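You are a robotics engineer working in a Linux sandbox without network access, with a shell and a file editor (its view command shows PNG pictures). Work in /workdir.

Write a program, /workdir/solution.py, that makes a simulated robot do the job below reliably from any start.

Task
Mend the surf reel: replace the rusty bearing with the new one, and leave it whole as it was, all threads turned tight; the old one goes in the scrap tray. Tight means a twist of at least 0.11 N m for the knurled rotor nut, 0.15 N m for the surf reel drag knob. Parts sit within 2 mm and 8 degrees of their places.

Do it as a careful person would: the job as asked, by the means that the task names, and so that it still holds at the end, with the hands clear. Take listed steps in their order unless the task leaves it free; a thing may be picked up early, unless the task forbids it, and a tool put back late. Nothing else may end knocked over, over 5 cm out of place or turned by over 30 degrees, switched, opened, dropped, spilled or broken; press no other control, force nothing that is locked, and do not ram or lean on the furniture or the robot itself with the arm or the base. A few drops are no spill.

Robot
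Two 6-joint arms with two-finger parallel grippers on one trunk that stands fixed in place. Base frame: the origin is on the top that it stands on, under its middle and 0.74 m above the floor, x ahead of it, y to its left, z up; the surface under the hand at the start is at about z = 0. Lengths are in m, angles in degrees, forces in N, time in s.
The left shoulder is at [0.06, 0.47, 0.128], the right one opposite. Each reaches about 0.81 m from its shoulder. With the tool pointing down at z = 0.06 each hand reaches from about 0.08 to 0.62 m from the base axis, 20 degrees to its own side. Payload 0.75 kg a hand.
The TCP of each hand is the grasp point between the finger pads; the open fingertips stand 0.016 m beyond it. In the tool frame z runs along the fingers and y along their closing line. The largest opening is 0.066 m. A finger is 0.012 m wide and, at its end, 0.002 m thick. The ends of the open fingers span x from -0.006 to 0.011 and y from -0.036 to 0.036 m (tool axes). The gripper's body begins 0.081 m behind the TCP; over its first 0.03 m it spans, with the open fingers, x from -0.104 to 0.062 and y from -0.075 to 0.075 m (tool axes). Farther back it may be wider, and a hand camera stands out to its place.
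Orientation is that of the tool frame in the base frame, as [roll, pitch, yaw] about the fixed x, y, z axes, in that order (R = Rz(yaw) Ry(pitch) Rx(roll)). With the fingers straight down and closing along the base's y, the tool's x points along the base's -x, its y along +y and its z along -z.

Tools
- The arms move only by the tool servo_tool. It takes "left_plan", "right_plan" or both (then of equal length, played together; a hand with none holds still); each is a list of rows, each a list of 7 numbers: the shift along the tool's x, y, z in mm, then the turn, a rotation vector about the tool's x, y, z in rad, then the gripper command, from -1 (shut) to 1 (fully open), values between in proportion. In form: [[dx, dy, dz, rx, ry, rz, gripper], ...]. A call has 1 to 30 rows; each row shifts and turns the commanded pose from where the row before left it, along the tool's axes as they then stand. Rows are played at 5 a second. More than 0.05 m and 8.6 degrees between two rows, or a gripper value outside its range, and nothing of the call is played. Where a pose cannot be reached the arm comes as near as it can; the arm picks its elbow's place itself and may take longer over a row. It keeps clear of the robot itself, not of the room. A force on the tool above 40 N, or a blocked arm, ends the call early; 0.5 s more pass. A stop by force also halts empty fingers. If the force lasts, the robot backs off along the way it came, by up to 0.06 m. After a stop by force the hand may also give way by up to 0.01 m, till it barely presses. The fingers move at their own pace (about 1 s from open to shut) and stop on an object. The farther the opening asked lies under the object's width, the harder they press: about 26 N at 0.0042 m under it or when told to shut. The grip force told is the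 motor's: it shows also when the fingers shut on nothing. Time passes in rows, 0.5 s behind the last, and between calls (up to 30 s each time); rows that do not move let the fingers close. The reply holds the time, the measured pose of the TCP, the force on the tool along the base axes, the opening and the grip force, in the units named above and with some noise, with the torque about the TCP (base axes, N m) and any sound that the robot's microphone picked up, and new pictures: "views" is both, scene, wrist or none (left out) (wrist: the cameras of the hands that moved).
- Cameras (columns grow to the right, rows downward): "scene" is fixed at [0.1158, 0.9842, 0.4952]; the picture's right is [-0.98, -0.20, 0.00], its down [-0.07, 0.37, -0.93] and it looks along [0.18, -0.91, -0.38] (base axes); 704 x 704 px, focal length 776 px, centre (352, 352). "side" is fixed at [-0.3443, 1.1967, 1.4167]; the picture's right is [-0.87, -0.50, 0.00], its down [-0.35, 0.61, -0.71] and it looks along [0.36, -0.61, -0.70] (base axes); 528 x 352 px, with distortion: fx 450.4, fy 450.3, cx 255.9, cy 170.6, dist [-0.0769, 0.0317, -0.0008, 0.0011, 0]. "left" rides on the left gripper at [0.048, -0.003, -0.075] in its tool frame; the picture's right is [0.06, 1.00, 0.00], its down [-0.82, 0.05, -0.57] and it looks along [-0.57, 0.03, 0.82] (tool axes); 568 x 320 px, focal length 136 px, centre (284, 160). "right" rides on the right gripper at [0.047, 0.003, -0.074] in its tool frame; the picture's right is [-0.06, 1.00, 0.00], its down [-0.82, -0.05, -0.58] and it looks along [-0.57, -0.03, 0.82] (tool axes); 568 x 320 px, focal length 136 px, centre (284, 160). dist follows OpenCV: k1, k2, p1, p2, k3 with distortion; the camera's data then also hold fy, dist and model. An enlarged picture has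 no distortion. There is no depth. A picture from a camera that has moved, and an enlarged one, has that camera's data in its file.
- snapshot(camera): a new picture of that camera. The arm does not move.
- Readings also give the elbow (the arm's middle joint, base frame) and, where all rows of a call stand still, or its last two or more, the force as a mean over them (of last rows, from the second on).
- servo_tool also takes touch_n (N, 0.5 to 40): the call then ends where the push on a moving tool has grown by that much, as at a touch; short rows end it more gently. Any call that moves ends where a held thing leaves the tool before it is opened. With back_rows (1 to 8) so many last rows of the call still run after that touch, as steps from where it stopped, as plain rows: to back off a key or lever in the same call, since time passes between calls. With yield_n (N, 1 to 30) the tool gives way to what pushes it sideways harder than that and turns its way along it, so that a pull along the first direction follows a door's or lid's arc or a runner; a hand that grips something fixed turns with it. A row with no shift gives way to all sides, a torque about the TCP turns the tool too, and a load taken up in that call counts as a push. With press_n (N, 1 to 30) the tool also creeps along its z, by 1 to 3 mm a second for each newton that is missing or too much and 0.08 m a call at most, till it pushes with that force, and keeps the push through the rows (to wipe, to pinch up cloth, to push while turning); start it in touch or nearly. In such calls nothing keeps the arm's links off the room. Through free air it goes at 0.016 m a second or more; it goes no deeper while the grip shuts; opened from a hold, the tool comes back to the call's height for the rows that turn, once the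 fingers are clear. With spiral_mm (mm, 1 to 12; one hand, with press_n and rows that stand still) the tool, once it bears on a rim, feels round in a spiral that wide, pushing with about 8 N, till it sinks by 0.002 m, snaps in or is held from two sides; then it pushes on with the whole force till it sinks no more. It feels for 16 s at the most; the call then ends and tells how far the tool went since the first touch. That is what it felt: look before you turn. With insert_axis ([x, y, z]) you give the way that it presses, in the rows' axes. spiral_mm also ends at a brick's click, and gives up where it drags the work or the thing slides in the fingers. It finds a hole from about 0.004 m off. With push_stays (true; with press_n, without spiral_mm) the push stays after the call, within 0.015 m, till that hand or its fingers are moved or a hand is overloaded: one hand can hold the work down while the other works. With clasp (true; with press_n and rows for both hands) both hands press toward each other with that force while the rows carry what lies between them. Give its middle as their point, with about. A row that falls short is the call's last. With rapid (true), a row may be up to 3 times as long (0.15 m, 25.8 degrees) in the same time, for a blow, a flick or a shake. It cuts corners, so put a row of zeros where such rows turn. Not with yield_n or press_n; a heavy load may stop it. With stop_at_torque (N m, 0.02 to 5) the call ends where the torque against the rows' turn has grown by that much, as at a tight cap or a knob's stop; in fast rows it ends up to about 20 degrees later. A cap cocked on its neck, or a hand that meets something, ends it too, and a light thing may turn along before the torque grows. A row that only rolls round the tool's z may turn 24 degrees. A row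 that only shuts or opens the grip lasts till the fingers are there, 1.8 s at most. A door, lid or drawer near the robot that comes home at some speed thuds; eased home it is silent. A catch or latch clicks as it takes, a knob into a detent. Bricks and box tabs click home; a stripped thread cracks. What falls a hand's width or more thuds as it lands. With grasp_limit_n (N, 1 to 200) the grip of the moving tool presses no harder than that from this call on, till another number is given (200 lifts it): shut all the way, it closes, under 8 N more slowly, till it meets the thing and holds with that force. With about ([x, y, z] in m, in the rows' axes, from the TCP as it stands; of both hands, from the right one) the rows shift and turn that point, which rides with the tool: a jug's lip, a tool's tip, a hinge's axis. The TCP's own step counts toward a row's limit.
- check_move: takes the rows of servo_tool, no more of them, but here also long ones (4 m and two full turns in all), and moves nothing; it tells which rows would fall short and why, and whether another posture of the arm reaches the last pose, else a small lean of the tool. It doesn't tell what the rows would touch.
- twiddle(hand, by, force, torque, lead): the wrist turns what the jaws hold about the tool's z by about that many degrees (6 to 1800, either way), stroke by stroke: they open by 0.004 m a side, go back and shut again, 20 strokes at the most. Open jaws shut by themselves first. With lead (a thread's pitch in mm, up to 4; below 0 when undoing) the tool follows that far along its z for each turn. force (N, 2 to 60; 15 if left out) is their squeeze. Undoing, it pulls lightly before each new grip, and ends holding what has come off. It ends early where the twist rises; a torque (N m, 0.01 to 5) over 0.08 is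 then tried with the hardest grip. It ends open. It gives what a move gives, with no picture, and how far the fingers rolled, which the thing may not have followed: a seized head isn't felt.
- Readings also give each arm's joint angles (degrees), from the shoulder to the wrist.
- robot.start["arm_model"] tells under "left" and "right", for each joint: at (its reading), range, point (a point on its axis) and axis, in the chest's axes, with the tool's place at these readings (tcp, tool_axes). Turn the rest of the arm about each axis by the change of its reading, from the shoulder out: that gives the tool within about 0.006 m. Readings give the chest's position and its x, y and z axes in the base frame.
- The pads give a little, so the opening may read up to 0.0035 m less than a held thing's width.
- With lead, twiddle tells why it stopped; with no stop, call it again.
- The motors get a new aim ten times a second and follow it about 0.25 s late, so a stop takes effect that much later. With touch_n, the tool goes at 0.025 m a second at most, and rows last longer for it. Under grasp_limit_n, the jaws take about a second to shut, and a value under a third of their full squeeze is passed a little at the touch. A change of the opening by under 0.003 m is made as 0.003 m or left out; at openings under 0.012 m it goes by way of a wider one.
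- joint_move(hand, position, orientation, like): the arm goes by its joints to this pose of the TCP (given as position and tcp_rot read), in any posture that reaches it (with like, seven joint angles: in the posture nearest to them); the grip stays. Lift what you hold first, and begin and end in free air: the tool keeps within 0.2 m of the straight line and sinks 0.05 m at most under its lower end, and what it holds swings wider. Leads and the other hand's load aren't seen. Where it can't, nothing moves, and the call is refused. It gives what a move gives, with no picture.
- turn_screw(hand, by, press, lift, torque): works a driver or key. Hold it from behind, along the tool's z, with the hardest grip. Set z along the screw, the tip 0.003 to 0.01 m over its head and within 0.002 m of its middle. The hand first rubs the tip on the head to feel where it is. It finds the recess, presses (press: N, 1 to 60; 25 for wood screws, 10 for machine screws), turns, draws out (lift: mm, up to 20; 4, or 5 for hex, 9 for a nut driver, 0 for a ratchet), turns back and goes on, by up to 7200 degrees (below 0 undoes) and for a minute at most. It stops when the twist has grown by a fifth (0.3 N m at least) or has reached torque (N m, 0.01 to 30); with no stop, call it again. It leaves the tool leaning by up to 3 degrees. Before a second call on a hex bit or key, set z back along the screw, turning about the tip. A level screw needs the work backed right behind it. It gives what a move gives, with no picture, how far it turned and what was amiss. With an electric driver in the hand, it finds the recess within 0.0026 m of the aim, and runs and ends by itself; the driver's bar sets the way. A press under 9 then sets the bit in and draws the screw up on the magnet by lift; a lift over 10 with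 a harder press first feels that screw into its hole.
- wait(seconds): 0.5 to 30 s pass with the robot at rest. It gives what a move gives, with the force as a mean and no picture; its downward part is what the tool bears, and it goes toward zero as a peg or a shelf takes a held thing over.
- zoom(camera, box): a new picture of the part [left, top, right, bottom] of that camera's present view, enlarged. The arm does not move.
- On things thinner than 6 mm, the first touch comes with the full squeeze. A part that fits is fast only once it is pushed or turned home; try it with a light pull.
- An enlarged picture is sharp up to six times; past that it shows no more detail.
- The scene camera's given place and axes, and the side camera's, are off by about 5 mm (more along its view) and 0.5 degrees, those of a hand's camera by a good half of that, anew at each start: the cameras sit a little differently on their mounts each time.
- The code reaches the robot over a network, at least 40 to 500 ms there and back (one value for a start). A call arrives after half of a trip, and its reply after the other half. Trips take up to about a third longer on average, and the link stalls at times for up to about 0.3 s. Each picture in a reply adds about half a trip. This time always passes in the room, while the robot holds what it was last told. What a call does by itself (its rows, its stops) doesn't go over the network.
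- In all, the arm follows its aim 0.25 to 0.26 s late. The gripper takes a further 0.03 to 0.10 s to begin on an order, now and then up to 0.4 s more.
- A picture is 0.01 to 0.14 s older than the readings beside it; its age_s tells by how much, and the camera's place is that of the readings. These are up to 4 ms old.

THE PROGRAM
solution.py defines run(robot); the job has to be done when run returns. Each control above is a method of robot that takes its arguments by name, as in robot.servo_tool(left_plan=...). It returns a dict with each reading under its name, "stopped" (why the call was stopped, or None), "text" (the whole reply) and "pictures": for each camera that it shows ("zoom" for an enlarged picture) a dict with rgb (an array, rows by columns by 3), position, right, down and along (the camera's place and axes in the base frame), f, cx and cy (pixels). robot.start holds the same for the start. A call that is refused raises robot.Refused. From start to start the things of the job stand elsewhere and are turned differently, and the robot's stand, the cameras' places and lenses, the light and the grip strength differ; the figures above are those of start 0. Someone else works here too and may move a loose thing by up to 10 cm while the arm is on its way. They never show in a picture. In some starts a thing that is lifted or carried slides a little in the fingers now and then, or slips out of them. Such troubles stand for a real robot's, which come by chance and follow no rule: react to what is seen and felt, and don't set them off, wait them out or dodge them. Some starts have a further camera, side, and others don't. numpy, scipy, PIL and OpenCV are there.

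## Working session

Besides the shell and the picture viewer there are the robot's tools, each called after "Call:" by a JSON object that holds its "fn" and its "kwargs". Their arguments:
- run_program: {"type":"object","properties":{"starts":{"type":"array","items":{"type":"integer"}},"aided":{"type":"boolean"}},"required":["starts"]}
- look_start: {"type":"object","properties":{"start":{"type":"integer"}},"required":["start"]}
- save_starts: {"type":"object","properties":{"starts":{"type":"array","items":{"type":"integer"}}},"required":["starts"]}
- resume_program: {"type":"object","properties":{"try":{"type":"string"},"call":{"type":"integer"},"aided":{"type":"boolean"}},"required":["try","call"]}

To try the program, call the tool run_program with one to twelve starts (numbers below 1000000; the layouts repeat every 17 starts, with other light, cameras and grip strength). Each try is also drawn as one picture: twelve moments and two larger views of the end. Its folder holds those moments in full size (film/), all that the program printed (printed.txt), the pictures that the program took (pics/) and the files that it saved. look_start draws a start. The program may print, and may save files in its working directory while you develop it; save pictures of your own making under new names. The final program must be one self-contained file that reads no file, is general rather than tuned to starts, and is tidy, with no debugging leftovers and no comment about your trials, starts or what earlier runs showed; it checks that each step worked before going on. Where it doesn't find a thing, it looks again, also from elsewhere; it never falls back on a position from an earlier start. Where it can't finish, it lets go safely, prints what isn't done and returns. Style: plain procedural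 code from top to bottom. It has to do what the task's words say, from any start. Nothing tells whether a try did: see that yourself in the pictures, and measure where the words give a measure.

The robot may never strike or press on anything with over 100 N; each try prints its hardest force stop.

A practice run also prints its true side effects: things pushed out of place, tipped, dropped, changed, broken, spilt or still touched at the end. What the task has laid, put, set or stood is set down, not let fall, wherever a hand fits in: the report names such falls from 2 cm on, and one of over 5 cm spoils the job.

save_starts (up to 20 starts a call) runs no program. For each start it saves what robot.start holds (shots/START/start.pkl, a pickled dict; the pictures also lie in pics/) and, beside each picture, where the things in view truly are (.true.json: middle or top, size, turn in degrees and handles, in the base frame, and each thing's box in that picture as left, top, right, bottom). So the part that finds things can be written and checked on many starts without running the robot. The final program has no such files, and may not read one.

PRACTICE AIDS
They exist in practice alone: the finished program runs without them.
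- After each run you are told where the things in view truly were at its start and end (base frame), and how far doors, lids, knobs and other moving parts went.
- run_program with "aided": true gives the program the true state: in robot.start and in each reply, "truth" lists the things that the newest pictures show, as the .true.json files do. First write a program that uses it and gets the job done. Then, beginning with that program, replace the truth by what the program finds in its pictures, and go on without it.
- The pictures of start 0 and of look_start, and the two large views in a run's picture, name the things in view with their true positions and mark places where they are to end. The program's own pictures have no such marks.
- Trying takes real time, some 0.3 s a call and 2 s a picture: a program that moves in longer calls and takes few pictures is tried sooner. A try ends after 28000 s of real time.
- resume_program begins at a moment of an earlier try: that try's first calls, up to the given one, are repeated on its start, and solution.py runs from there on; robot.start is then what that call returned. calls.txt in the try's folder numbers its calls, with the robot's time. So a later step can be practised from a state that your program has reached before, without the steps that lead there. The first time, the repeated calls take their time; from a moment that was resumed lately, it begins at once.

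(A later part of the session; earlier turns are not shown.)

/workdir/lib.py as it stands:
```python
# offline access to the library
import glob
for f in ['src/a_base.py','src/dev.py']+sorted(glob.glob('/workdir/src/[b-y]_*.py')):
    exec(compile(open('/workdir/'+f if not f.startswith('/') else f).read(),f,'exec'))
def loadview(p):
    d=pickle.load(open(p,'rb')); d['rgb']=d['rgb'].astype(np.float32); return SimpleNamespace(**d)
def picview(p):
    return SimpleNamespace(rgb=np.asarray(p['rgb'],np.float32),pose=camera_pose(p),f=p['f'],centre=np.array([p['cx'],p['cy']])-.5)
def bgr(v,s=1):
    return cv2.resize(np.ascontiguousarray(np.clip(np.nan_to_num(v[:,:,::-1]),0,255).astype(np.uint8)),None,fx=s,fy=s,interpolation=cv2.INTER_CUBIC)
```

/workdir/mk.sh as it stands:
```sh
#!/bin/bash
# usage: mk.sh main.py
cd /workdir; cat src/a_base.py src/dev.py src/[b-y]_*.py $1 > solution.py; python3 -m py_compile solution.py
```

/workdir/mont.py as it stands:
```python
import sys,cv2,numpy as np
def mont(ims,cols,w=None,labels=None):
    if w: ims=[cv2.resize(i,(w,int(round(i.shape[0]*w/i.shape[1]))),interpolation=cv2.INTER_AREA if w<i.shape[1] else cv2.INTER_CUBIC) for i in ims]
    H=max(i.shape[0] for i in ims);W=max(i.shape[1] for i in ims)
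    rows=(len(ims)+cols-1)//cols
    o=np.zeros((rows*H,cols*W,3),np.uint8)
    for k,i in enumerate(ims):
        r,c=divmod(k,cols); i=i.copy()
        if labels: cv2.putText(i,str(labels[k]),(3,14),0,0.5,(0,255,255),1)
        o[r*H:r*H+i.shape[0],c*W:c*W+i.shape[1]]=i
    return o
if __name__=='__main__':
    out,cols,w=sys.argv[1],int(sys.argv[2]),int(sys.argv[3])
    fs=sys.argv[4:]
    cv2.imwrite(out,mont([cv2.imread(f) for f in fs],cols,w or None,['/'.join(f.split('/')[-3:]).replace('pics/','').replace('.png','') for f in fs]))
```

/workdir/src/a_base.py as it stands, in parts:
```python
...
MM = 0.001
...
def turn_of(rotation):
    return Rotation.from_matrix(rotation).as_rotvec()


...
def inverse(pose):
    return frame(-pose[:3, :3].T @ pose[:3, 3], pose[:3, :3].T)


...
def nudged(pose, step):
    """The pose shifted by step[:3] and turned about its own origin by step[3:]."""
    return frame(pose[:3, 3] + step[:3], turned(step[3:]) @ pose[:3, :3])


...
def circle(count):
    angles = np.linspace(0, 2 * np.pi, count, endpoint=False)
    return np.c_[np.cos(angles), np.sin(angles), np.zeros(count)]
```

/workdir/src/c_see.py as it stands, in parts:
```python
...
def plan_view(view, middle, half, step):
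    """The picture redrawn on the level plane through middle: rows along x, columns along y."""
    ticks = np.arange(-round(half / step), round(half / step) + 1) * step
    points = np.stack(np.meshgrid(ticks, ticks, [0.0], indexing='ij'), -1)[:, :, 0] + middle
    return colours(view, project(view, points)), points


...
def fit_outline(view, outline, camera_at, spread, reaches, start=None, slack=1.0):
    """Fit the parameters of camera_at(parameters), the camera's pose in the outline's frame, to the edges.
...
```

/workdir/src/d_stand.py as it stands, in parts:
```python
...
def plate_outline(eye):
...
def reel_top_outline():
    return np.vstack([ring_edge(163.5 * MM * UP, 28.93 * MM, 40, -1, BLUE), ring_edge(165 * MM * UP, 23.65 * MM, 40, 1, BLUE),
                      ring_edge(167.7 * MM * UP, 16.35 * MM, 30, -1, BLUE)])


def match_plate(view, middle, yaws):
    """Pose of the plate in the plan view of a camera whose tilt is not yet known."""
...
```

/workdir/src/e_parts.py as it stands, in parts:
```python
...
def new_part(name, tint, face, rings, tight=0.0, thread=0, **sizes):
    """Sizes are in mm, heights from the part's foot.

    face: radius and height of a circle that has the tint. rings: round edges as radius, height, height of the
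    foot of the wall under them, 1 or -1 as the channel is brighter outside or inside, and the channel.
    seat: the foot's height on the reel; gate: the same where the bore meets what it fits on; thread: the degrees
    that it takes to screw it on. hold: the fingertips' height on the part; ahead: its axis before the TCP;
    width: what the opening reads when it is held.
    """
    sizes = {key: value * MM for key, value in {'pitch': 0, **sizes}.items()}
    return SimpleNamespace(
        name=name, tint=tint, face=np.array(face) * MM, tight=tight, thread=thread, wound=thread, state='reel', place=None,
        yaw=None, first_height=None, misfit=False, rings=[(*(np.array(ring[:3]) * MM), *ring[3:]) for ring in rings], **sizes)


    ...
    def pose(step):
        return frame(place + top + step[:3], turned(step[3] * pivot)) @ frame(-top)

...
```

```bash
    log('stand', stand[:3, 3], heading(stand[:3, 0]), job.worker.name, np.degrees(job.worker.offsets).round(2))  # DEV


def loose_part_in(job, part, view, middle, radius):
    """Where on the table, the plate or the tray the picture shows the part, or None."""
    places = grid_round(middle * [1, 1, 0], radius, 2 * MM)
    places[:, 2] = np.where(distance_to(plate_block(job), places) <= 0, PLATE_TOP, TRAY_FLOOR * in_tray(job, places))
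    free = np.linalg.norm((places - job.axis)[:, :2], axis=1) > 0.025
    for other in part_blocks(job, part):
        free &= (distance_to(other, places) > -0.5 * other.radius) | (other.top > 0.08)
    seen = measure(view, part, places[free], depth=2 * MM, least=0.6)
    return seen and seen.place


def survey(job):
    """Look all round from above the reel, for bare table, the tray and the new bearing."""
    hand, new, bare = job.worker, job.parts.new, np.zeros(MAP.shape[:2], bool)
    ahead = heading(job.axis - hand.pivots[1])
    for turn in range(150, -151, -50):
        move(hand, frame(job.axis + TRAVEL * UP, downward(ahead + turn)))
        view = look(hand)
        bare |= bare_cells(view)
        if job.tray is None:
            job.tray = tray_in(view, job.axis)
        if new.state == 'lost':
            strip = carry(tool_pose(hand), [[x, y, TRAVEL] for x in (-0.08, 0.1) for y in (-0.25, 0.25)])
            place = loose_part_in(job, new, look(hand, strip), job.axis, 0.3)
            if place is not None:
                new.state, new.place = 'table', place
    draw_map(job, bare)
    if job.tray is None:
        job.tray = search(job, hand, job.axis, tray_in, 'scrap tray')
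    if new.state == 'lost':
        find_on_table(job, new)
    draw_map(job, bare)


def find_on_table(job, part):
    if job.active.load is None and job.active.located:
        employ(job, min((job.active, job.right, job.left), key=lambda hand: max(
            np.linalg.norm((part.place - hand.pivots[1])[:2]), 0.62)))
    set_width(job.active, FULL_WIDTH)
    part.place = search(job, job.active, part.place, lambda view, middle: loose_part_in(job, part, view, middle, 0.15), part.name)
    part.state, part.wound = 'table', 0


def inspect(job, hand, part, places):
    """Measure the part among the places, and which way it faces where that matters; False if it isn't there."""
    view = look(hand, np.vstack([around(part, corner, 4 * MM) for corner in (places.min(0), places.max(0))]))
    seen = measure(view, part, places)
    if seen is None:
        return False
    part.place = seen.place
    if part is job.parts.knob:
        part.yaw = wing_heading(view, part.place)
    if part is job.parts.rotor:
        bail = bail_heading(look(hand, part.place + BAIL_HEIGHT * UP + 0.06 * circle(8)), part.place)
        part.yaw = part.yaw if bail is None else bail - 90
    return True


def look_at_shaft(job, part):
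    """Whether the part is on the shaft, at whatever height."""
    to_lookout(job)
    heights = np.arange(part.seat - 3 * MM, part.gate + 3 * MM, 2 * MM)
    return inspect(job, job.worker, part, grid_round(job.axis, 2 * MM, 1 * MM, heights))


def whereabouts(job, part):
    """Find a part again that is not where it was."""
    near = part.place
    if near[2] > 0.05 and np.linalg.norm((near - job.axis)[:2]) < 0.03:
        employ(job, job.worker)
        set_width(job.worker, part.opening)
        if look_at_shaft(job, part):
            part.state = 'reel'
            return
    find_on_table(job, part)


E
cat > src/h_work.py <<'E'
# ---------------------------------------------------------------- handling

WRIST_END = 165    # degrees
FLAT = 12 * MM     # parts lower than this are taken with the fingertips on the table


def shut(hand, part, place):
    """Grip the part that stands at the place."""
    set_width(hand, 0)
    show('shut on ' + part.name, hand)  # DEV
    if abs(hand.width - part.width) > 2 * MM:
        set_width(hand, part.opening)
        raise Setback('the fingers did not close on the ' + part.name)
    hand.load, hand.hold = part, inverse(tool_pose(hand)) @ frame(place, downward(tool_yaw(hand)))


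def let_go(hand):
    part, hand.load = hand.load, None
    set_width(hand, part.opening)


def rise(hand, height, stride=8 * MM):
    pose = tool_pose(hand)
    if height > pose[2, 3]:
        move(hand, shifted(pose, (height - pose[2, 3]) * UP), stride)


def foot_of(hand):
    return carry(tool_pose(hand), hand.hold[:3, 3])


def fitting_yaw(part, yaw):
    return yaw if part.yaw is None else yaw + wrapped(part.yaw - yaw, 180)


def pick_up(job, part, taker):
    """Take a part from the table, if it can be done upright then with the taker."""
    other = job.left if taker is job.right else job.right
    for hand, leans in ((taker, (0,)), (other, (0,)), (taker, (-15, 15, -30, 30)), (other, (-15, 15, -30, 30))):
        plan = plan_grip(job, hand, part, part.place, leans)
        if plan:
            break
    else:
        raise GiveUp('no hand can get at the ' + part.name)
    pose, yaw, lean = plan
    log('PICK', part.name, hand.name, part.place, yaw, lean, room_for(job, hand, part, pose))  # DEV
    employ(job, hand)
    set_width(hand, part.opening)
    travel(job, hand, hover(part, pose))
    settle(hand, hover(part, pose), 2 * MM, 3 * MM, 1.2)
    if not inspect(job, hand, part, grid_round(part.place, 15 * MM, 1.5 * MM, np.array([-4, 0, 4]) * MM)):
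        part.state = 'lost'
        raise Setback('the %s is not where it was' % part.name)
    pose = grip_pose(part, part.place, fitting_yaw(part, yaw), lean)
    if abs(fitting_yaw(part, yaw) - yaw) > 20 or room_for(job, hand, part, pose) < 3 * MM:
        raise Setback('the %s has to be taken another way' % part.name)
    settle(hand, hover(part, pose), 1.2 * MM, 4 * MM, 1.2)
    near = shifted(pose, 3.5 * MM * UP) if part.height < FLAT else pose
    move(hand, near, 6 * MM)
    settle(hand, near, 0.6 * MM, 1.2 * MM, 1)
    if part.height < FLAT:
        slide(hand, shifted(pose, -9 * MM * UP))
        relax(hand)
        part.place = np.r_[part.place[:2], carry(tool_pose(hand), [[-1.5 * MM, 0, TIP], [8.3 * MM, 0, TIP]])[:, 2].min()]
    shut(hand, part, part.place)
    part.state, part.leaning = 'held', bool(lean)
    part.facing = None if part.yaw is None else part.yaw - tool_yaw(hand)
    rise(hand, tool_pose(hand)[2, 3] + 20 * MM, 5 * MM)


def set_down(job, part, spot, pose):
    """Lower the held part till it stands, let go and see that it stays."""
    hand, above = job.active, shifted(pose, 22 * MM * UP)
    log('SET DOWN', part.name, hand.name, spot)  # DEV
    travel(job, hand, above)
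    settle(hand, above, 2 * MM, 3 * MM, 1)
    landed = not slide(hand, shifted(pose, -14 * MM * UP), 2 * MM)
    relax(hand)
    if not landed or foot_of(hand)[2] > spot[2] + 13 * MM:
        job.to_clutter = np.minimum(job.to_clutter, np.linalg.norm(MAP - spot, axis=-1) - part.radius)
        raise Setback('the %s did not come to stand on the table' % part.name)
    part.state, part.place = 'table', np.r_[foot_of(hand)[:2], spot[2]]
    part.yaw = None if part.yaw is None else tool_yaw(hand) + part.facing
    let_go(hand)
    move(hand, hover(part, tool_pose(hand)), 7 * MM)
    if not inspect(job, hand, part, grid_round(part.place, 12 * MM, 1.5 * MM, np.array([-4, 0, 4]) * MM)):
        part.state = 'lost'
        raise Setback('the %s did not stay where it was put' % part.name)


def put_aside(job, part, taker):
    set_down(job, part, *free_spot(job, job.active, part, taker))


def take_upright(job, part, taker):
    """Get the part into the taker's hand, handing it over by way of the table if need be."""
    for _ in range(3):
        if part.state == 'table':
            pick_up(job, part, taker)
        if job.active is taker and not part.leaning:
            return
        put_aside(job, part, taker)
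    raise Setback('the %s cannot be taken upright' % part.name)


# ---------------------------------------------------------------- work at the shaft

def thread_foot(part):
    return part.seat + np.clip(part.thread - part.wound, 0, part.thread) / 360 * part.pitch


def grip_on_shaft(job, part):
    """Look at the part on the shaft and take hold of it."""
    hand = job.worker
    employ(job, hand)
    set_width(hand, part.opening)
    if not look_at_shaft(job, part):
        part.state = 'lost'
        raise Setback('the %s is not on the shaft' % part.name)
    if part.first_height is None:
        part.first_height = part.place[2]
        if part not in (job.parts.washer, job.parts.nut):
            job.axis_marks.append(part.place * [1, 1, 0])
            job.axis = np.mean(job.axis_marks, 0)
        if part is job.parts.rotor:
            job.bail = part.yaw
    height = part.place[2] - part.first_height + part.seat
    part.place = job.axis + (thread_foot(part) if abs(height - thread_foot(part)) < 3 * MM else height) * UP
    pose = grip_pose(part, part.place, fitting_yaw(part, working_yaw(job, hand)))
    move(hand, shifted(pose, (min(LOOKOUT, pose[2, 3] + part.height + 4 * MM - part.hold) - pose[2, 3]) * UP), 10 * MM)
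    settle(hand, shifted(pose, (tool_pose(hand)[2, 3] - pose[2, 3]) * UP), 1 * MM, 3 * MM, 1)
    move(hand, shifted(pose, 1 * MM * UP), 5 * MM)
    settle(hand, pose, 0.6 * MM, 0.8 * MM, tries=6)
    shut(hand, part, part.place)
    part.facing = None if part.yaw is None else part.yaw - tool_yaw(hand)


def turn_part(hand, part, degrees, **options):
    """Turn the held part along its thread; False if the twist ended it early."""
    before, start = thread_foot(part), wrist_angle(hand)
    part.wound += degrees
    sink, part.wound = before - thread_foot(part), part.wound - degrees
    whole = roll(hand, degrees, sink, **options)
    part.wound += wrist_angle(hand) - start
    return whole


def grip_anew(job, part, sense):
    """Open, wind the wrist back against the sense of the turning, and shut again."""
    hand, period = job.worker, 10 if part.yaw is None else 180
    let_go(hand)
    back = (WRIST_END + 2 + sense * wrist_angle(hand)) // period * period
    if back > 0:
        roll(hand, -sense * back)
    part.place = job.axis + thread_foot(part) * UP
    settle(hand, grip_pose(part, part.place, tool_yaw(hand)), 1.2 * MM, 1.2 * MM, 1.2, 4)
    shut(hand, part, part.place)


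def comes_free(hand):
    """A light pull tells whether the part is off its thread."""
    before, sent, way = tool_pose(hand), hand.sent, hand.way
    move(hand, shifted(before, 6 * MM * UP), 2 * MM, 2)
    show('tug', hand)  # DEV
    if tool_pose(hand)[2, 3] - before[2, 3] > 3.5 * MM:
        return True
    hand.way = way
    command(hand, [sent])
    return False


def unscrew(job, part):
    hand = job.worker
    while not (part.wound < 0 and comes_free(hand)):
        if part.wound < -1100:
            part.wound = 0
            raise Setback('the %s does not come off its thread' % part.name)
        if wrist_angle(hand) < 60 - WRIST_END:
            grip_anew(job, part, -1)
        turn_part(hand, part, -WRIST_END - wrist_angle(hand))
        show('unscrew %.0f' % part.wound, hand)  # DEV
    part.wound = 0


def lift_off(job, part):
    """Take the part off the shaft."""
    hand = job.worker
    grip_on_shaft(job, part)
    if part.thread:
        unscrew(job, part)
    if part in (job.parts.old, job.parts.new):
        clear = shifted(tool_pose(hand), max(part.gate + 5 * MM - foot_of(hand)[2], 4 * MM) * UP)
        if not slide(hand, clear, 2.5 * MM, 12, 10 * MM, wiggle=23):
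            raise Setback('the %s is stuck' % part.name)
    rise(hand, tool_pose(hand)[2, 3] + SHAFT_TOP + 10 * MM - foot_of(hand)[2], 5 * MM)
    if foot_of(hand)[2] < SHAFT_TOP + 3 * MM:
        raise Setback('the %s does not come off the shaft' % part.name)
    part.state, part.leaning, part.misfit = 'held', False, False


def measure_hold(hand, part):
    """See how the part sits in the fingers."""
    view = look(hand, around(part, foot_of(hand), 8 * MM) if part.radius < 0.04 else foot_of(hand) + part.face[1] * UP + 0.032 * circle(8))
    places = grid_round(foot_of(hand), 6 * MM, 1 * MM, np.arange(-6, 5, 2) * MM)
    seen = measure(view, part, places, 2 * MM, view.tool[:3, 1], 0.3)
    if seen is None or abs(seen.tilt) > 4.5:
        raise Setback('the %s sits askew in the fingers' % part.name)
    foot = carry(inverse(view.tool), seen.place)
    log('hold', part.name, (foot / MM).round(1), 'expected', (hand.hold[:3, 3] / MM).round(1), 'tilt', round(seen.tilt, 1))  # DEV
    if abs(foot[0] - part.ahead) > 4 * MM:
        raise Setback('the %s has slid in the fingers' % part.name)
    hand.hold = frame(foot)


def thread_on(job, part):
    """Put the held part over the shaft and lower it as far as it goes without turning."""
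    hand = job.worker
    yaw = job.bail - part.facing if part is job.parts.rotor else working_yaw(job, hand)

    def over_axis(height, offset=0.0):
        return frame(job.axis + offset + height * UP, downward(yaw)) @ frame(-hand.hold[:3, 3])

    travel(job, hand, over_axis(SHAFT_TOP + 14 * MM))
    measure_hold(hand, part)
    settle(hand, over_axis(SHAFT_TOP + 6 * MM), 0.8 * MM)
    if part.gate < SHAFT_TOP and not slide(hand, over_axis(part.gate + 5 * MM), 4 * MM, 7, 6 * MM):
        raise Setback('the %s does not go over the shaft' % part.name)
    for offset in np.r_[np.zeros((2, 3)), 1 * MM * circle(4), 1.8 * MM * circle(6)]:
        settle(hand, over_axis(part.gate + 2.5 * MM, offset), 0.4 * MM, 1 * MM)
        slide(hand, over_axis(part.gate - 6 * MM, offset), 1.2 * MM)
        log('gate', part.name, offset / MM, (foot_of(hand) - job.axis) / MM)  # DEV
        if foot_of(hand)[2] < part.gate - (2 if part is job.parts.knob else 3) * MM:
            break
        move(hand, over_axis(part.gate + 5 * MM, offset), 3 * MM)
        measure_hold(hand, part)
    else:
        raise Setback('the %s does not go on' % part.name)
    part.state, part.wound = 'reel', 0
    down = shifted(tool_pose(hand), (part.seat - 6 * MM - foot_of(hand)[2]) * UP)
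    if part is job.parts.new:
        slide(hand, down, 2.5 * MM, 8, 6 * MM, wiggle=23)
    elif not part.thread:
        slide(hand, down, 2.5 * MM, 6)
    part.place = foot_of(hand)
    relax(hand)
    log('down', part.name, (foot_of(hand) - job.axis) / MM)  # DEV
    if part.thread:
        turn_part(hand, part, min(70, WRIST_END - wrist_angle(hand)), stop_at_torque=0.2)
    else:
        let_go(hand)


def press_home(job, part):
    """Press the bearing down on its seat with both fingertips."""
    hand = job.worker
    rise(hand, part.place[2] + part.height + TIP + 10 * MM)
    set_width(hand, 17 * MM)

    def tips_at(height):
        return frame(job.axis + height * UP, downward(working_yaw(job, hand))) @ frame([-PAD_MIDDLE, 0, -TIP])

    travel(job, hand, tips_at(part.place[2] + part.height + 6 * MM))
    settle(hand, tips_at(part.place[2] + part.height + 5 * MM), 0.6 * MM)
    slide(hand, tips_at(part.seat + part.height - 12 * MM), 2 * MM, 14, 9 * MM)
    part.place = job.axis + (tool_pose(hand)[2, 3] - TIP - part.height) * UP
    log('pressed', part.place / MM)  # DEV
    relax(hand)
    rise(hand, LOOKOUT)
    set_width(hand, part.opening)


def twist_felt(hand, count):
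    twists = [hand.reply[hand.name + '_ft_torque'][2]]
    for _ in range(count - 1):
        play(hand, still(hand))
        twists.append(hand.reply[hand.name + '_ft_torque'][2])
    log('      twists', twists)  # DEV
    return np.mean(twists)


def screw_on(job, part):
    """Run the part down its thread, then tighten it step by step, feeling the twist beyond the wrist's own drag."""
    hand, drags, strained, wary = job.worker, [0.04], 0, 0
    if hand.load is None:
        grip_on_shaft(job, part)
    else:
        grip_anew(job, part, 1)
    while part.wound < part.thread + 720:
        if wrist_angle(hand) > WRIST_END - 15:
            grip_anew(job, part, 1)
        free_run = min(WRIST_END - wrist_angle(hand), part.thread - 150 - part.wound)
        if wary <= 0 and free_run > 15:
            if turn_part(hand, part, free_run, stop_at_torque=0.16):
                drags.append(twist_felt(hand, 2))
                show('screw %.0f' % part.wound, hand)  # DEV
                continue
            wary = 20
        step = 4 if wary > 0 else 14
        turn_part(hand, part, step)
        twist, wary = twist_felt(hand, 1) - np.median(drags), wary - step
        if twist > 0.06:
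            twist = twist_felt(hand, 4) - np.median(drags)
        log('   tighten %.0f: %.3f' % (part.wound, twist), 'drag %.3f' % np.median(drags), 'z %.1f' % (tool_pose(hand)[2, 3] / MM))  # DEV
        if twist > 0.05:
            strained, wary = strained + step, 16
        if twist > part.tight * (1.45 if strained < 100 else 1.15):
            let_go(hand)
            return
    part.misfit = True
    raise Setback('the %s does not get tight' % part.name)


def check_seated(job, part):
    if not look_at_shaft(job, part):
        part.state = 'lost'
        raise Setback('the %s is not on the shaft' % part.name)
    part.misfit = abs(part.place[2] - part.first_height) > (3 if part.height < FLAT else 2) * MM
    log('SEATED', part.name, (part.place - job.axis) / MM, part.first_height / MM, part.yaw, part.wound)  # DEV
    if part.misfit:
        raise Setback('the %s does not sit as it did' % part.name)


# ---------------------------------------------------------------- the job

def take_off(job, part):
    if part.state == 'reel':
        lift_off(job, part)
    if part.state == 'held':
        put_aside(job, part, job.worker)


def scrap(job, part):
    """Take the part off the reel and lay it in the scrap tray."""
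    if part.state == 'reel':
        lift_off(job, part)
    for _ in range(3):
        if part.state == 'table' and in_tray(job, part.place):
            return
        nearer = min((job.right, job.left), key=lambda hand: np.linalg.norm(job.tray[:3, 3] - hand.pivots[1]))
        if part.state == 'table':
            pick_up(job, part, nearer)
        hand = job.active
        plan = plan_release(job, hand, part, job.tray[:3, 3] + TRAY_FLOOR * UP, (0, -15, 15), 6 * MM)
        if plan:
            job.tray = search(job, hand, job.tray[:3, 3], tray_in, 'scrap tray')
            plan = plan_release(job, hand, part, job.tray[:3, 3] + TRAY_FLOOR * UP, (0, -15, 15), 6 * MM)
        if plan:
            set_down(job, part, job.tray[:3, 3] + TRAY_FLOOR * UP, plan[0])
            job.tray = search(job, hand, job.tray[:3, 3], tray_in, 'scrap tray')
        else:
            put_aside(job, part, nearer)
    raise Setback('the %s is not in the tray' % part.name)


def put_on(job, part):
    if part.state == 'reel' and part.misfit:
        take_off(job, part)
    if part.state != 'reel':
        take_upright(job, part, job.worker)
        thread_on(job, part)
    if part.thread:
        screw_on(job, part)
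    if part is job.parts.new:
        press_home(job, part)
    rise(job.worker, LOOKOUT)
    check_seated(job, part)


def square_up(job, part):
    """Turn the rotor so that its bail stands as it did."""
    check_seated(job, part)
    if abs(wrapped(part.yaw - job.bail)) > 4:
        grip_on_shaft(job, part)
        roll(job.worker, wrapped(part.yaw - job.bail))
        relax(job.worker)
        let_go(job.worker)
        rise(job.worker, LOOKOUT)
        check_seated(job, part)


def clear_hand(job):
    """After a setback: leave on the reel what is on the reel, set down what is held, and lift the hand."""
    hand, part = job.active, job.active.load
    if part and not holding(hand):
        part.state, part.place = 'lost', foot_of(hand)
    if part and part.state != 'held':
        hand.load = None
        relax(hand)
        set_width(hand, part.opening)
    rise(hand, TRAVEL)
    if hand.load:
        put_aside(job, part, job.worker)


def persist(job, step, *part):
    for attempt in range(8):
        try:
            if attempt:
                clear_hand(job)
            if part and part[0].state == 'lost':
                whereabouts(job, *part)
            return step(job, *part)
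        except Setback as setback:
            print('Trying again:', setback)
    raise GiveUp('it went wrong too often')


def run(robot):
    dev_start(robot)  # DEV
    job = new_job(robot)
    parts = job.parts
    stack = [parts.knob, parts.spool, parts.washer, parts.nut, parts.rotor]
    steps = ([('find the reel', find_reel), ('look round', survey)]
             + [('take off the ' + part.name, take_off, part) for part in stack]
             + [('scrap the rusty bearing', scrap, parts.old)]
             + [('put on the ' + part.name, put_on, part) for part in (parts.new, parts.rotor, parts.nut)]
             + [('square up the rotor', square_up, parts.rotor)]
             + [('put on the ' + part.name, put_on, part) for part in (parts.washer, parts.spool, parts.knob)])
    try:
        while steps:
            dev_step(job, steps[0][0])  # DEV
            persist(job, *steps[0][1:])
            steps.pop(0)
        print('The reel is mended.')
    except GiveUp as reason:
        print('Giving up: %s. Not done: %s.' % (reason, ', '.join(step[0] for step in steps)))
    dev_step(job, 'end')  # DEV
    for _ in range(3):
        try:
            clear_hand(job)
            park(job, job.active)
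            return
        except (Setback, GiveUp) as reason:
            print('While clearing the hand:', reason)
E
cat >> src/dev.py <<'E'
def dev_start(robot):
    import time
    DEV.robot = robot; DEV.scene = robot.start['pictures']['scene']; DEV.t0 = time.time()
def dev_step(job, name):
    import time
    h = job.active
    log('=== %s   t=%.0f real=%.0f view=%d' % (name, max(job.left.reply['clock'], job.right.reply['clock']), time.time() - DEV.t0, DEV.n))
    if 'truth' in h.robot.start and job.stand is not None:
        for t in h.robot.snapshot(camera=h.name).get('truth', []):
            if t.get('centre') and t['centre'][1] < .5 and t['name'] != 'leaflet': log('     T', t['name'], t['centre'], t.get('yaw'), t.get('tilt'))
E
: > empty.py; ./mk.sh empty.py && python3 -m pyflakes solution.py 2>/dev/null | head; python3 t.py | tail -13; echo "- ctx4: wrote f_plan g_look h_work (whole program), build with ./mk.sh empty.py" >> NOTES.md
```

```text
measure shim washer 3 like 0.91 share 0.65 [ 378.1 -472.6  225.7] 0.1
   in tool [-1.4 -0.  17.6] nominal 3.2 16.0
measure spool 4 like 0.91 share 0.88 [ 297.3 -401.1  189.4] 0.2
   in tool [ 1.9 -0.  56.6] nominal 2.0 53.5
measure drag knob 5 like 0.42 share 0.42 [ 379.1 -402.4  214.6] -0.7
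measure rusty bearing 6 like 0.90 share 0.92 [ 297.8 -179.5  196.8] -1.3
   in tool [-2.7  0.2 17.4] nominal 1.2 17.5
measure rotor nut 7 like 0.79 share 0.75 [ 290.9 -181.   126.4] 0.0
measure rotor nut 8 like 0.82 share 0.75 [ 291.8 -181.9  127.4] 0.0
measure shim washer 9 like 0.40 share 0.58 [ 292.1 -181.   135.3] 0.0
measure shim washer 10 like 0.25 share 0.15 [ 292.2 -178.   136.8] 0.0
measure rotor nut 11 like 0.72 share 0.27 [ 290.5 -183.6  123.1] 0.0
measure drag knob 12 like 0.83 share 0.81 [ 291.2 -184.1  157.7] 0.0
```

```bash
cd /workdir && cat > ed.py <<'E'
def sub(path,old,new):
    path='/workdir/src/'+path if '/' not in path else path
    s=open(path).read(); assert s.count(old)==1,(path,old,s.count(old)); open(path,'w').write(s.replace(old,new))
def between(path,a,b,new):
    path='/workdir/src/'+path
    s=open(path).read(); i=s.index(a); j=s.index(b,i+1) if b else len(s); open(path,'w').write(s[:i]+new+s[j:])
E
python3 - <<'E'
from ed import *
sub('e_parts.py',"yaw=None, first_height=None, misfit=False, rings","yaw=None, facing=None, leaning=False, first_height=None, misfit=False,\n        rings")
sub('h_work.py',"""            job.bail = part.yaw
""","""            job.bail = part.yaw
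        if part is job.parts.old:
            job.parts.new.first_height = part.first_height
""")
E
./mk.sh empty.py; python3 - <<'E'
import ast,builtins
src=open('/workdir/solution.py').read(); t=ast.parse(src)
defined=set(dir(builtins))
for n in ast.walk(t):
    if isinstance(n,(ast.FunctionDef,ast.ClassDef)): defined.add(n.name)
    if isinstance(n,ast.Name) and isinstance(n.ctx,ast.Store): defined.add(n.id)
    if isinstance(n,ast.arg): defined.add(n.arg)
    if isinstance(n,ast.alias): defined.add(n.asname or n.name)
    if isinstance(n,ast.ExceptHandler) and n.name: defined.add(n.name)
print({n.id for n in ast.walk(t) if isinstance(n,ast.Name) and n.id not in defined})
import collections
print([k for k,v in collections.Counter(n.name for n in t.body if isinstance(n,ast.FunctionDef)).items() if v>1])
E
```

```text
set()
[]
```

Call:
{"fn": "run_program", "kwargs": {"starts": [3], "aided": true}}

```text
start 3: the program ran to its end; ended at 340 s after 176 calls; force stops 0; side effects: none; picture: runs/030_start3/film.png
truly, at the start (base frame, m): new bearing middle [0.354, -0.172, 0.005], turned 168.0 degrees; reel rotor middle [0.275, -0.08, 0.114], turned -90.0 degrees; surf reel spool middle [0.29, -0.08, 0.141], turned -90.0 degrees; surf reel drag knob middle [0.29, -0.08, 0.169], turned -90.0 degrees; scrap top [0.29, 0.11, 0.004], turned -90.0 degrees; yellow ferrule cap middle [0.345, 0.66, 0.009], turned 90.0 degrees; winding check middle [0.245, 0.66, 0.005], turned -90.0 degrees; tapered fore grip middle [0.375, 0.73, 0.017], turned -90.0 degrees; red lock nut middle [0.245, 0.73, 0.007], turned 90.0 degrees
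truly, at the end (base frame, m): new bearing middle [0.354, -0.172, 0.005], turned 168.0 degrees; reel rotor middle [0.275, -0.08, 0.114], turned -90.0 degrees; surf reel spool middle [0.29, -0.08, 0.141], turned -90.0 degrees; surf reel drag knob middle [0.29, -0.08, 0.169], turned -90.0 degrees; scrap top [0.29, 0.11, 0.004], turned -90.0 degrees; yellow ferrule cap middle [0.345, 0.66, 0.009], turned 90.0 degrees; winding check middle [0.245, 0.66, 0.005], turned -90.0 degrees; tapered fore grip middle [0.375, 0.73, 0.017], turned -90.0 degrees; red lock nut middle [0.245, 0.73, 0.007], turned 90.0 degrees
0.1  0.1 -0.1]
plate match 0.69 [ 0.264 -0.088] 4.0
stand fit 37 35 64 0 [-5.5  1.2  5. ] [-0.24 -0.72 -0.24]
stand fit 37 33 70 16 [-2.7  2.1 -1. ] [-0.33 -0.45 -0.09]
Trying again: the right hand cannot make out the stand
mount right [-0.2 -0.5  0.9] [-0.03 -0.06  0.31] 0.83
reel 39 [0.82 0.09] [ 0.28   -0.0875  0.164 ]
settled 0 [-0.6 -0.1 -0.7] [-0.1  0.3 -0.2]
plate match 0.56 [ 0.268  -0.0875] 4.0
stand fit 40 25 62 0 [-9.1 -0.2  1.3] [-0.07 -1.8  -0.88]
stand fit 40 18 62 29 [-0.2 -3.2 -1.8] [ 0.59 -0.13  0.25]
settled 0 [-1.3  0.4 -0.5] [0.  0.3 0.3]
plate match 0.63 [ 0.266  -0.0875] 4.0
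stand fit 41 33 54 0 [-5.4  1.7  2.4] [-0.09 -0.81 -0.82]
stand fit 41 30 52 20 [0.7 0.7 0.3] [-0.1   0.13 -0.06]
settled 0 [-1.6 -0.9 -0.3] [-0.1  0.3  0. ]
plate match 0.65 [ 0.264  -0.0875] 4.0
stand fit 42 21 64 0 [-2.8  3.2  0.1] [-0.54 -0.56 -1.  ]
stand fit 42 19 64 9 [-0.1 -0.1  0.2] [ 0.03 -0.02  0.01]
settled 0 [-0.8 -0.6  0.1] [-0.3  0.   0. ]
plate match 0.69 [ 0.266  -0.0895] 4.0
stand fit 43 31 67 0 [-4.9  1.   4.7] [-0.34 -0.89 -0.41]
stand fit 43 34 70 14 [-1.4  1.  -0.3] [-0.16 -0.23 -0.06]
Trying again: the right hand cannot make out the stand
mount right [ 0.  -0.8  0. ] [ 0.01 -0.06  0.21] 0.71
reel 45 [0.87 0.09] [ 0.28  -0.09   0.164]
settled 0 [ 0.4 -1.1  5.7] [ 0.4 -0.1 -0.2]
plate match 0.56 [ 0.268 -0.086] 4.0
stand fit 46 30 63 0 [-8.   0.7  1.1] [-0.09 -1.59 -0.7 ]
stand fit 46 24 66 23 [ 0.2 -1.4 -1.7] [ 0.27 -0.03  0.05]
settled 0 [-0.9  0.6  0.9] [-0.  -0.2  0.1]
plate match 0.62 [ 0.266 -0.09 ] 4.0
stand fit 47 31 67 0 [-9.4 -0.6  1.9] [ 0.05 -1.52 -0.86]
stand fit 47 29 59 20 [ 2.7 -2.2  0.1] [0.39 0.44 0.02]
settled 0 [-0.5 -1.3 -0.7] [ 0.  -0.1 -0.3]
plate match 0.65 [ 0.264 -0.086] 4.0
stand fit 48 26 58 0 [-4.3  2.3 -0.9] [-0.25 -0.91 -1.06]
stand fit 48 26 62 14 [ 0.9 -0.  -0.1] [0.01 0.15 0.01]
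settled 0 [ 1.3 -0.7  1.7] [-0.  -0.  -0.3]
plate match 0.7 [ 0.264 -0.088] 4.0
stand fit 49 34 63 0 [-4.1  0.6  4.6] [-0.09 -0.54 -0.37]
stand fit 49 35 63 18 [ 0.4 -0.6  0.2] [0.09 0.07 0.  ]
Trying again: the right hand cannot make out the stand
Giving up: it went wrong too often. Not done: find the reel, look round, take off the drag knob, take off the spool, take off the shim washer, take off the rotor nut, take off the rotor, scrap the rusty bearing, put on the new bearing, put on the rotor, put on the rotor nut, square up the rotor, put on the shim washer, put on the spool, put on the drag knob.
=== end   t=334 real=159 view=49
```

```bash
cd /workdir && head -22 runs/030_start3/printed.txt; f=runs/030_start3/fits; python3 mont.py v/a.png 2 680 $f/001_mount.jpg $f/046_stand.jpg $f/047_stand.jpg $f/049_stand.jpg
```

```text
=== find the reel   t=0 real=0 view=0
mount right [-0.3 -0.5  0.9] [-0.02 -0.04  0.29] 0.89
reel 2 [0.86 0.08] [ 0.2775 -0.09    0.164 ]
settled 0 [-0.3  1.1  0.3] [-0.1  0.2  0.1]
plate match 0.55 [ 0.2675 -0.086 ] 4.0
stand fit 3 23 62 0 [-7.8 -0.3  2.3] [ 0.11 -1.55 -0.65]
stand fit 3 20 60 27 [ 1.7 -2.3 -1.3] [0.43 0.22 0.23]
settled 0 [1.  0.4 0.9] [-0.3  0.   0.1]
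plate match 0.62 [ 0.2655 -0.088 ] 4.0
stand fit 4 32 62 0 [-7.1  1.2  2.9] [-0.12 -1.05 -0.65]
stand fit 4 33 62 19 [1.3 0.2 0.4] [-0.03  0.21 -0.03]
settled 0 [-0.5  1.6  3.6] [-0.   0.1 -0.1]
plate match 0.65 [ 0.2635 -0.086 ] 4.0
stand fit 5 19 62 0 [-7.2  4.7  1. ] [-0.61 -1.23 -0.84]
stand fit 5 18 68 14 [-2.2 -1.3 -0.3] [ 0.2  -0.36  0.1 ]
settled 0 [ 0.3 -0.9  2.2] [-0.1  0.2 -0.1]
plate match 0.69 [ 0.2655 -0.088 ] 4.0
stand fit 6 30 69 0 [-4.8  0.8  5. ] [-0.2  -0.87 -0.23]
stand fit 6 37 67 17 [-1.   2.2 -0.5] [-0.36 -0.17 -0.06]
Trying again: the right hand cannot make out the stand
mount right [ 0.1 -0.8 -0.1] [ 0.01 -0.06  0.2 ] 0.7
mount right [-0.3 -0.5  0.9] [-0.02 -0.04  0.3 ] 0.92
```

View /workdir/v/a.png

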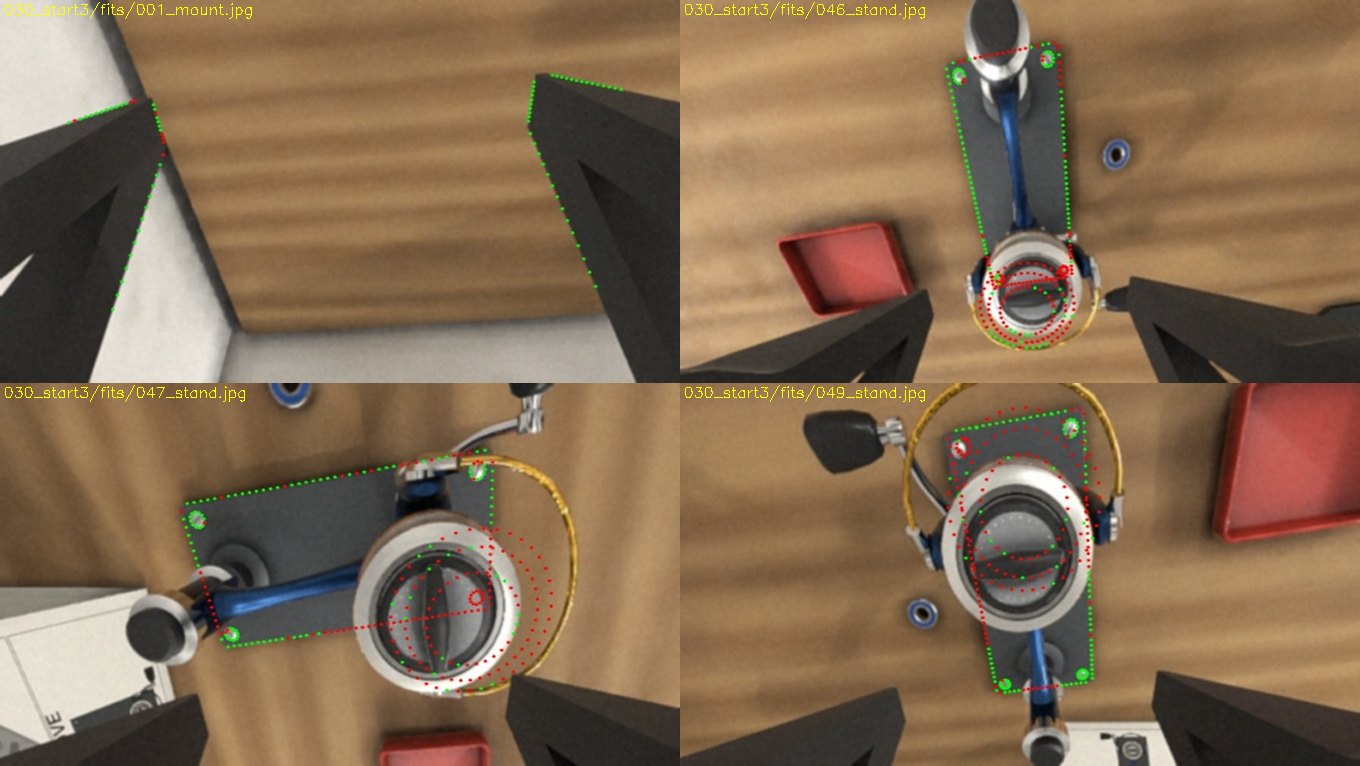

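```bash
cd /workdir && cat > t.py <<'E'
exec(open('lib.py').read())
import shutil,time; shutil.rmtree('fits',ignore_errors=True)
log=lambda *a:None
def fit(view,camera,tops,reaches,sp):
    plate=plate_outline(camera[:3,3]); outline=np.vstack([plate]+tops)
    step,good,_=fit_outline(view,outline,lambda s:nudged(camera,s),[sp*MM]*3+[sp*.004]*3,reaches)
    return nudged(camera,step),good,len(plate)
cams={}
for n in (3,4,5,6):
    v=loadview('runs/030_start3/views/%03d.pkl'%n); v.n=n
    st=match_plate(v,np.array([.2775,-.09,0]),range(-20,20,4)); cam=inverse(st)@v.pose
    for k in range(5):
        cam,good,m=fit(v,cam,[],(10,8,6,4,3,3) if k==0 else (6,4,3,3),40)
        R=(st@cam)[:3,:3]@v.pose[:3,:3].T; print(n,k,good[:48].sum(),good[48:].sum(),np.degrees(turn_of(R)).round(2))
    cam,good,m=fit(v,cam,[reel_top_outline()],(8,6,4,3,3),20); R=(st@cam)[:3,:3]@v.pose[:3,:3].T; print(' tops',good[:48].sum(),good[48:m].sum(),good[m:].sum(),np.degrees(turn_of(R)).round(2))
    cams[n]=(v,cam)
ims=[]
for n,(v,cam) in cams.items():
    v.pose=cam; rgb,_=plan_view(v,np.array([.122,0,.14]),.03,.0002); im=bgr(rgb)
    for r in (10,15,20): cv2.circle(im,(150,150),r*5,(0,255,0),1)
    ims.append(im)
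cv2.imwrite('v/a.png',np.hstack(ims))
E
python3 t.py
```

```text
3 0 29 66 [-0.6  -5.19 -0.9 ]
3 1 30 68 [-0.73 -6.12 -0.91]
3 2 28 67 [-0.93 -6.04 -0.92]
3 3 30 66 [-1.11 -6.   -0.89]
3 4 30 67 [-1.04 -5.76 -0.93]
 tops 29 65 80 [-0.93 -5.31 -0.92]
4 0 36 67 [-0.59 -4.66 -0.76]
4 1 36 66 [-0.74 -4.8  -0.77]
4 2 36 70 [-0.71 -5.   -0.79]
4 3 34 66 [-0.75 -4.99 -0.76]
4 4 33 73 [-0.77 -5.06 -0.78]
 tops 36 64 91 [-0.71 -5.26 -0.8 ]
5 0 30 71 [-0.62 -5.35 -0.79]
5 1 31 71 [-0.64 -6.16 -0.76]
5 2 31 66 [-0.77 -5.98 -0.8 ]
5 3 30 63 [-0.73 -5.9  -0.79]
5 4 30 69 [-0.73 -6.08 -0.75]
 tops 29 69 87 [-1.13 -5.54 -0.77]
6 0 46 80 [-0.88 -5.86 -0.8 ]
6 1 46 80 [-0.95 -6.   -0.8 ]
6 2 47 81 [-0.83 -5.91 -0.81]
6 3 45 77 [-1.02 -5.96 -0.8 ]
6 4 47 82 [-1.05 -5.98 -0.79]
 tops 47 76 95 [-0.76 -5.63 -0.84]
```

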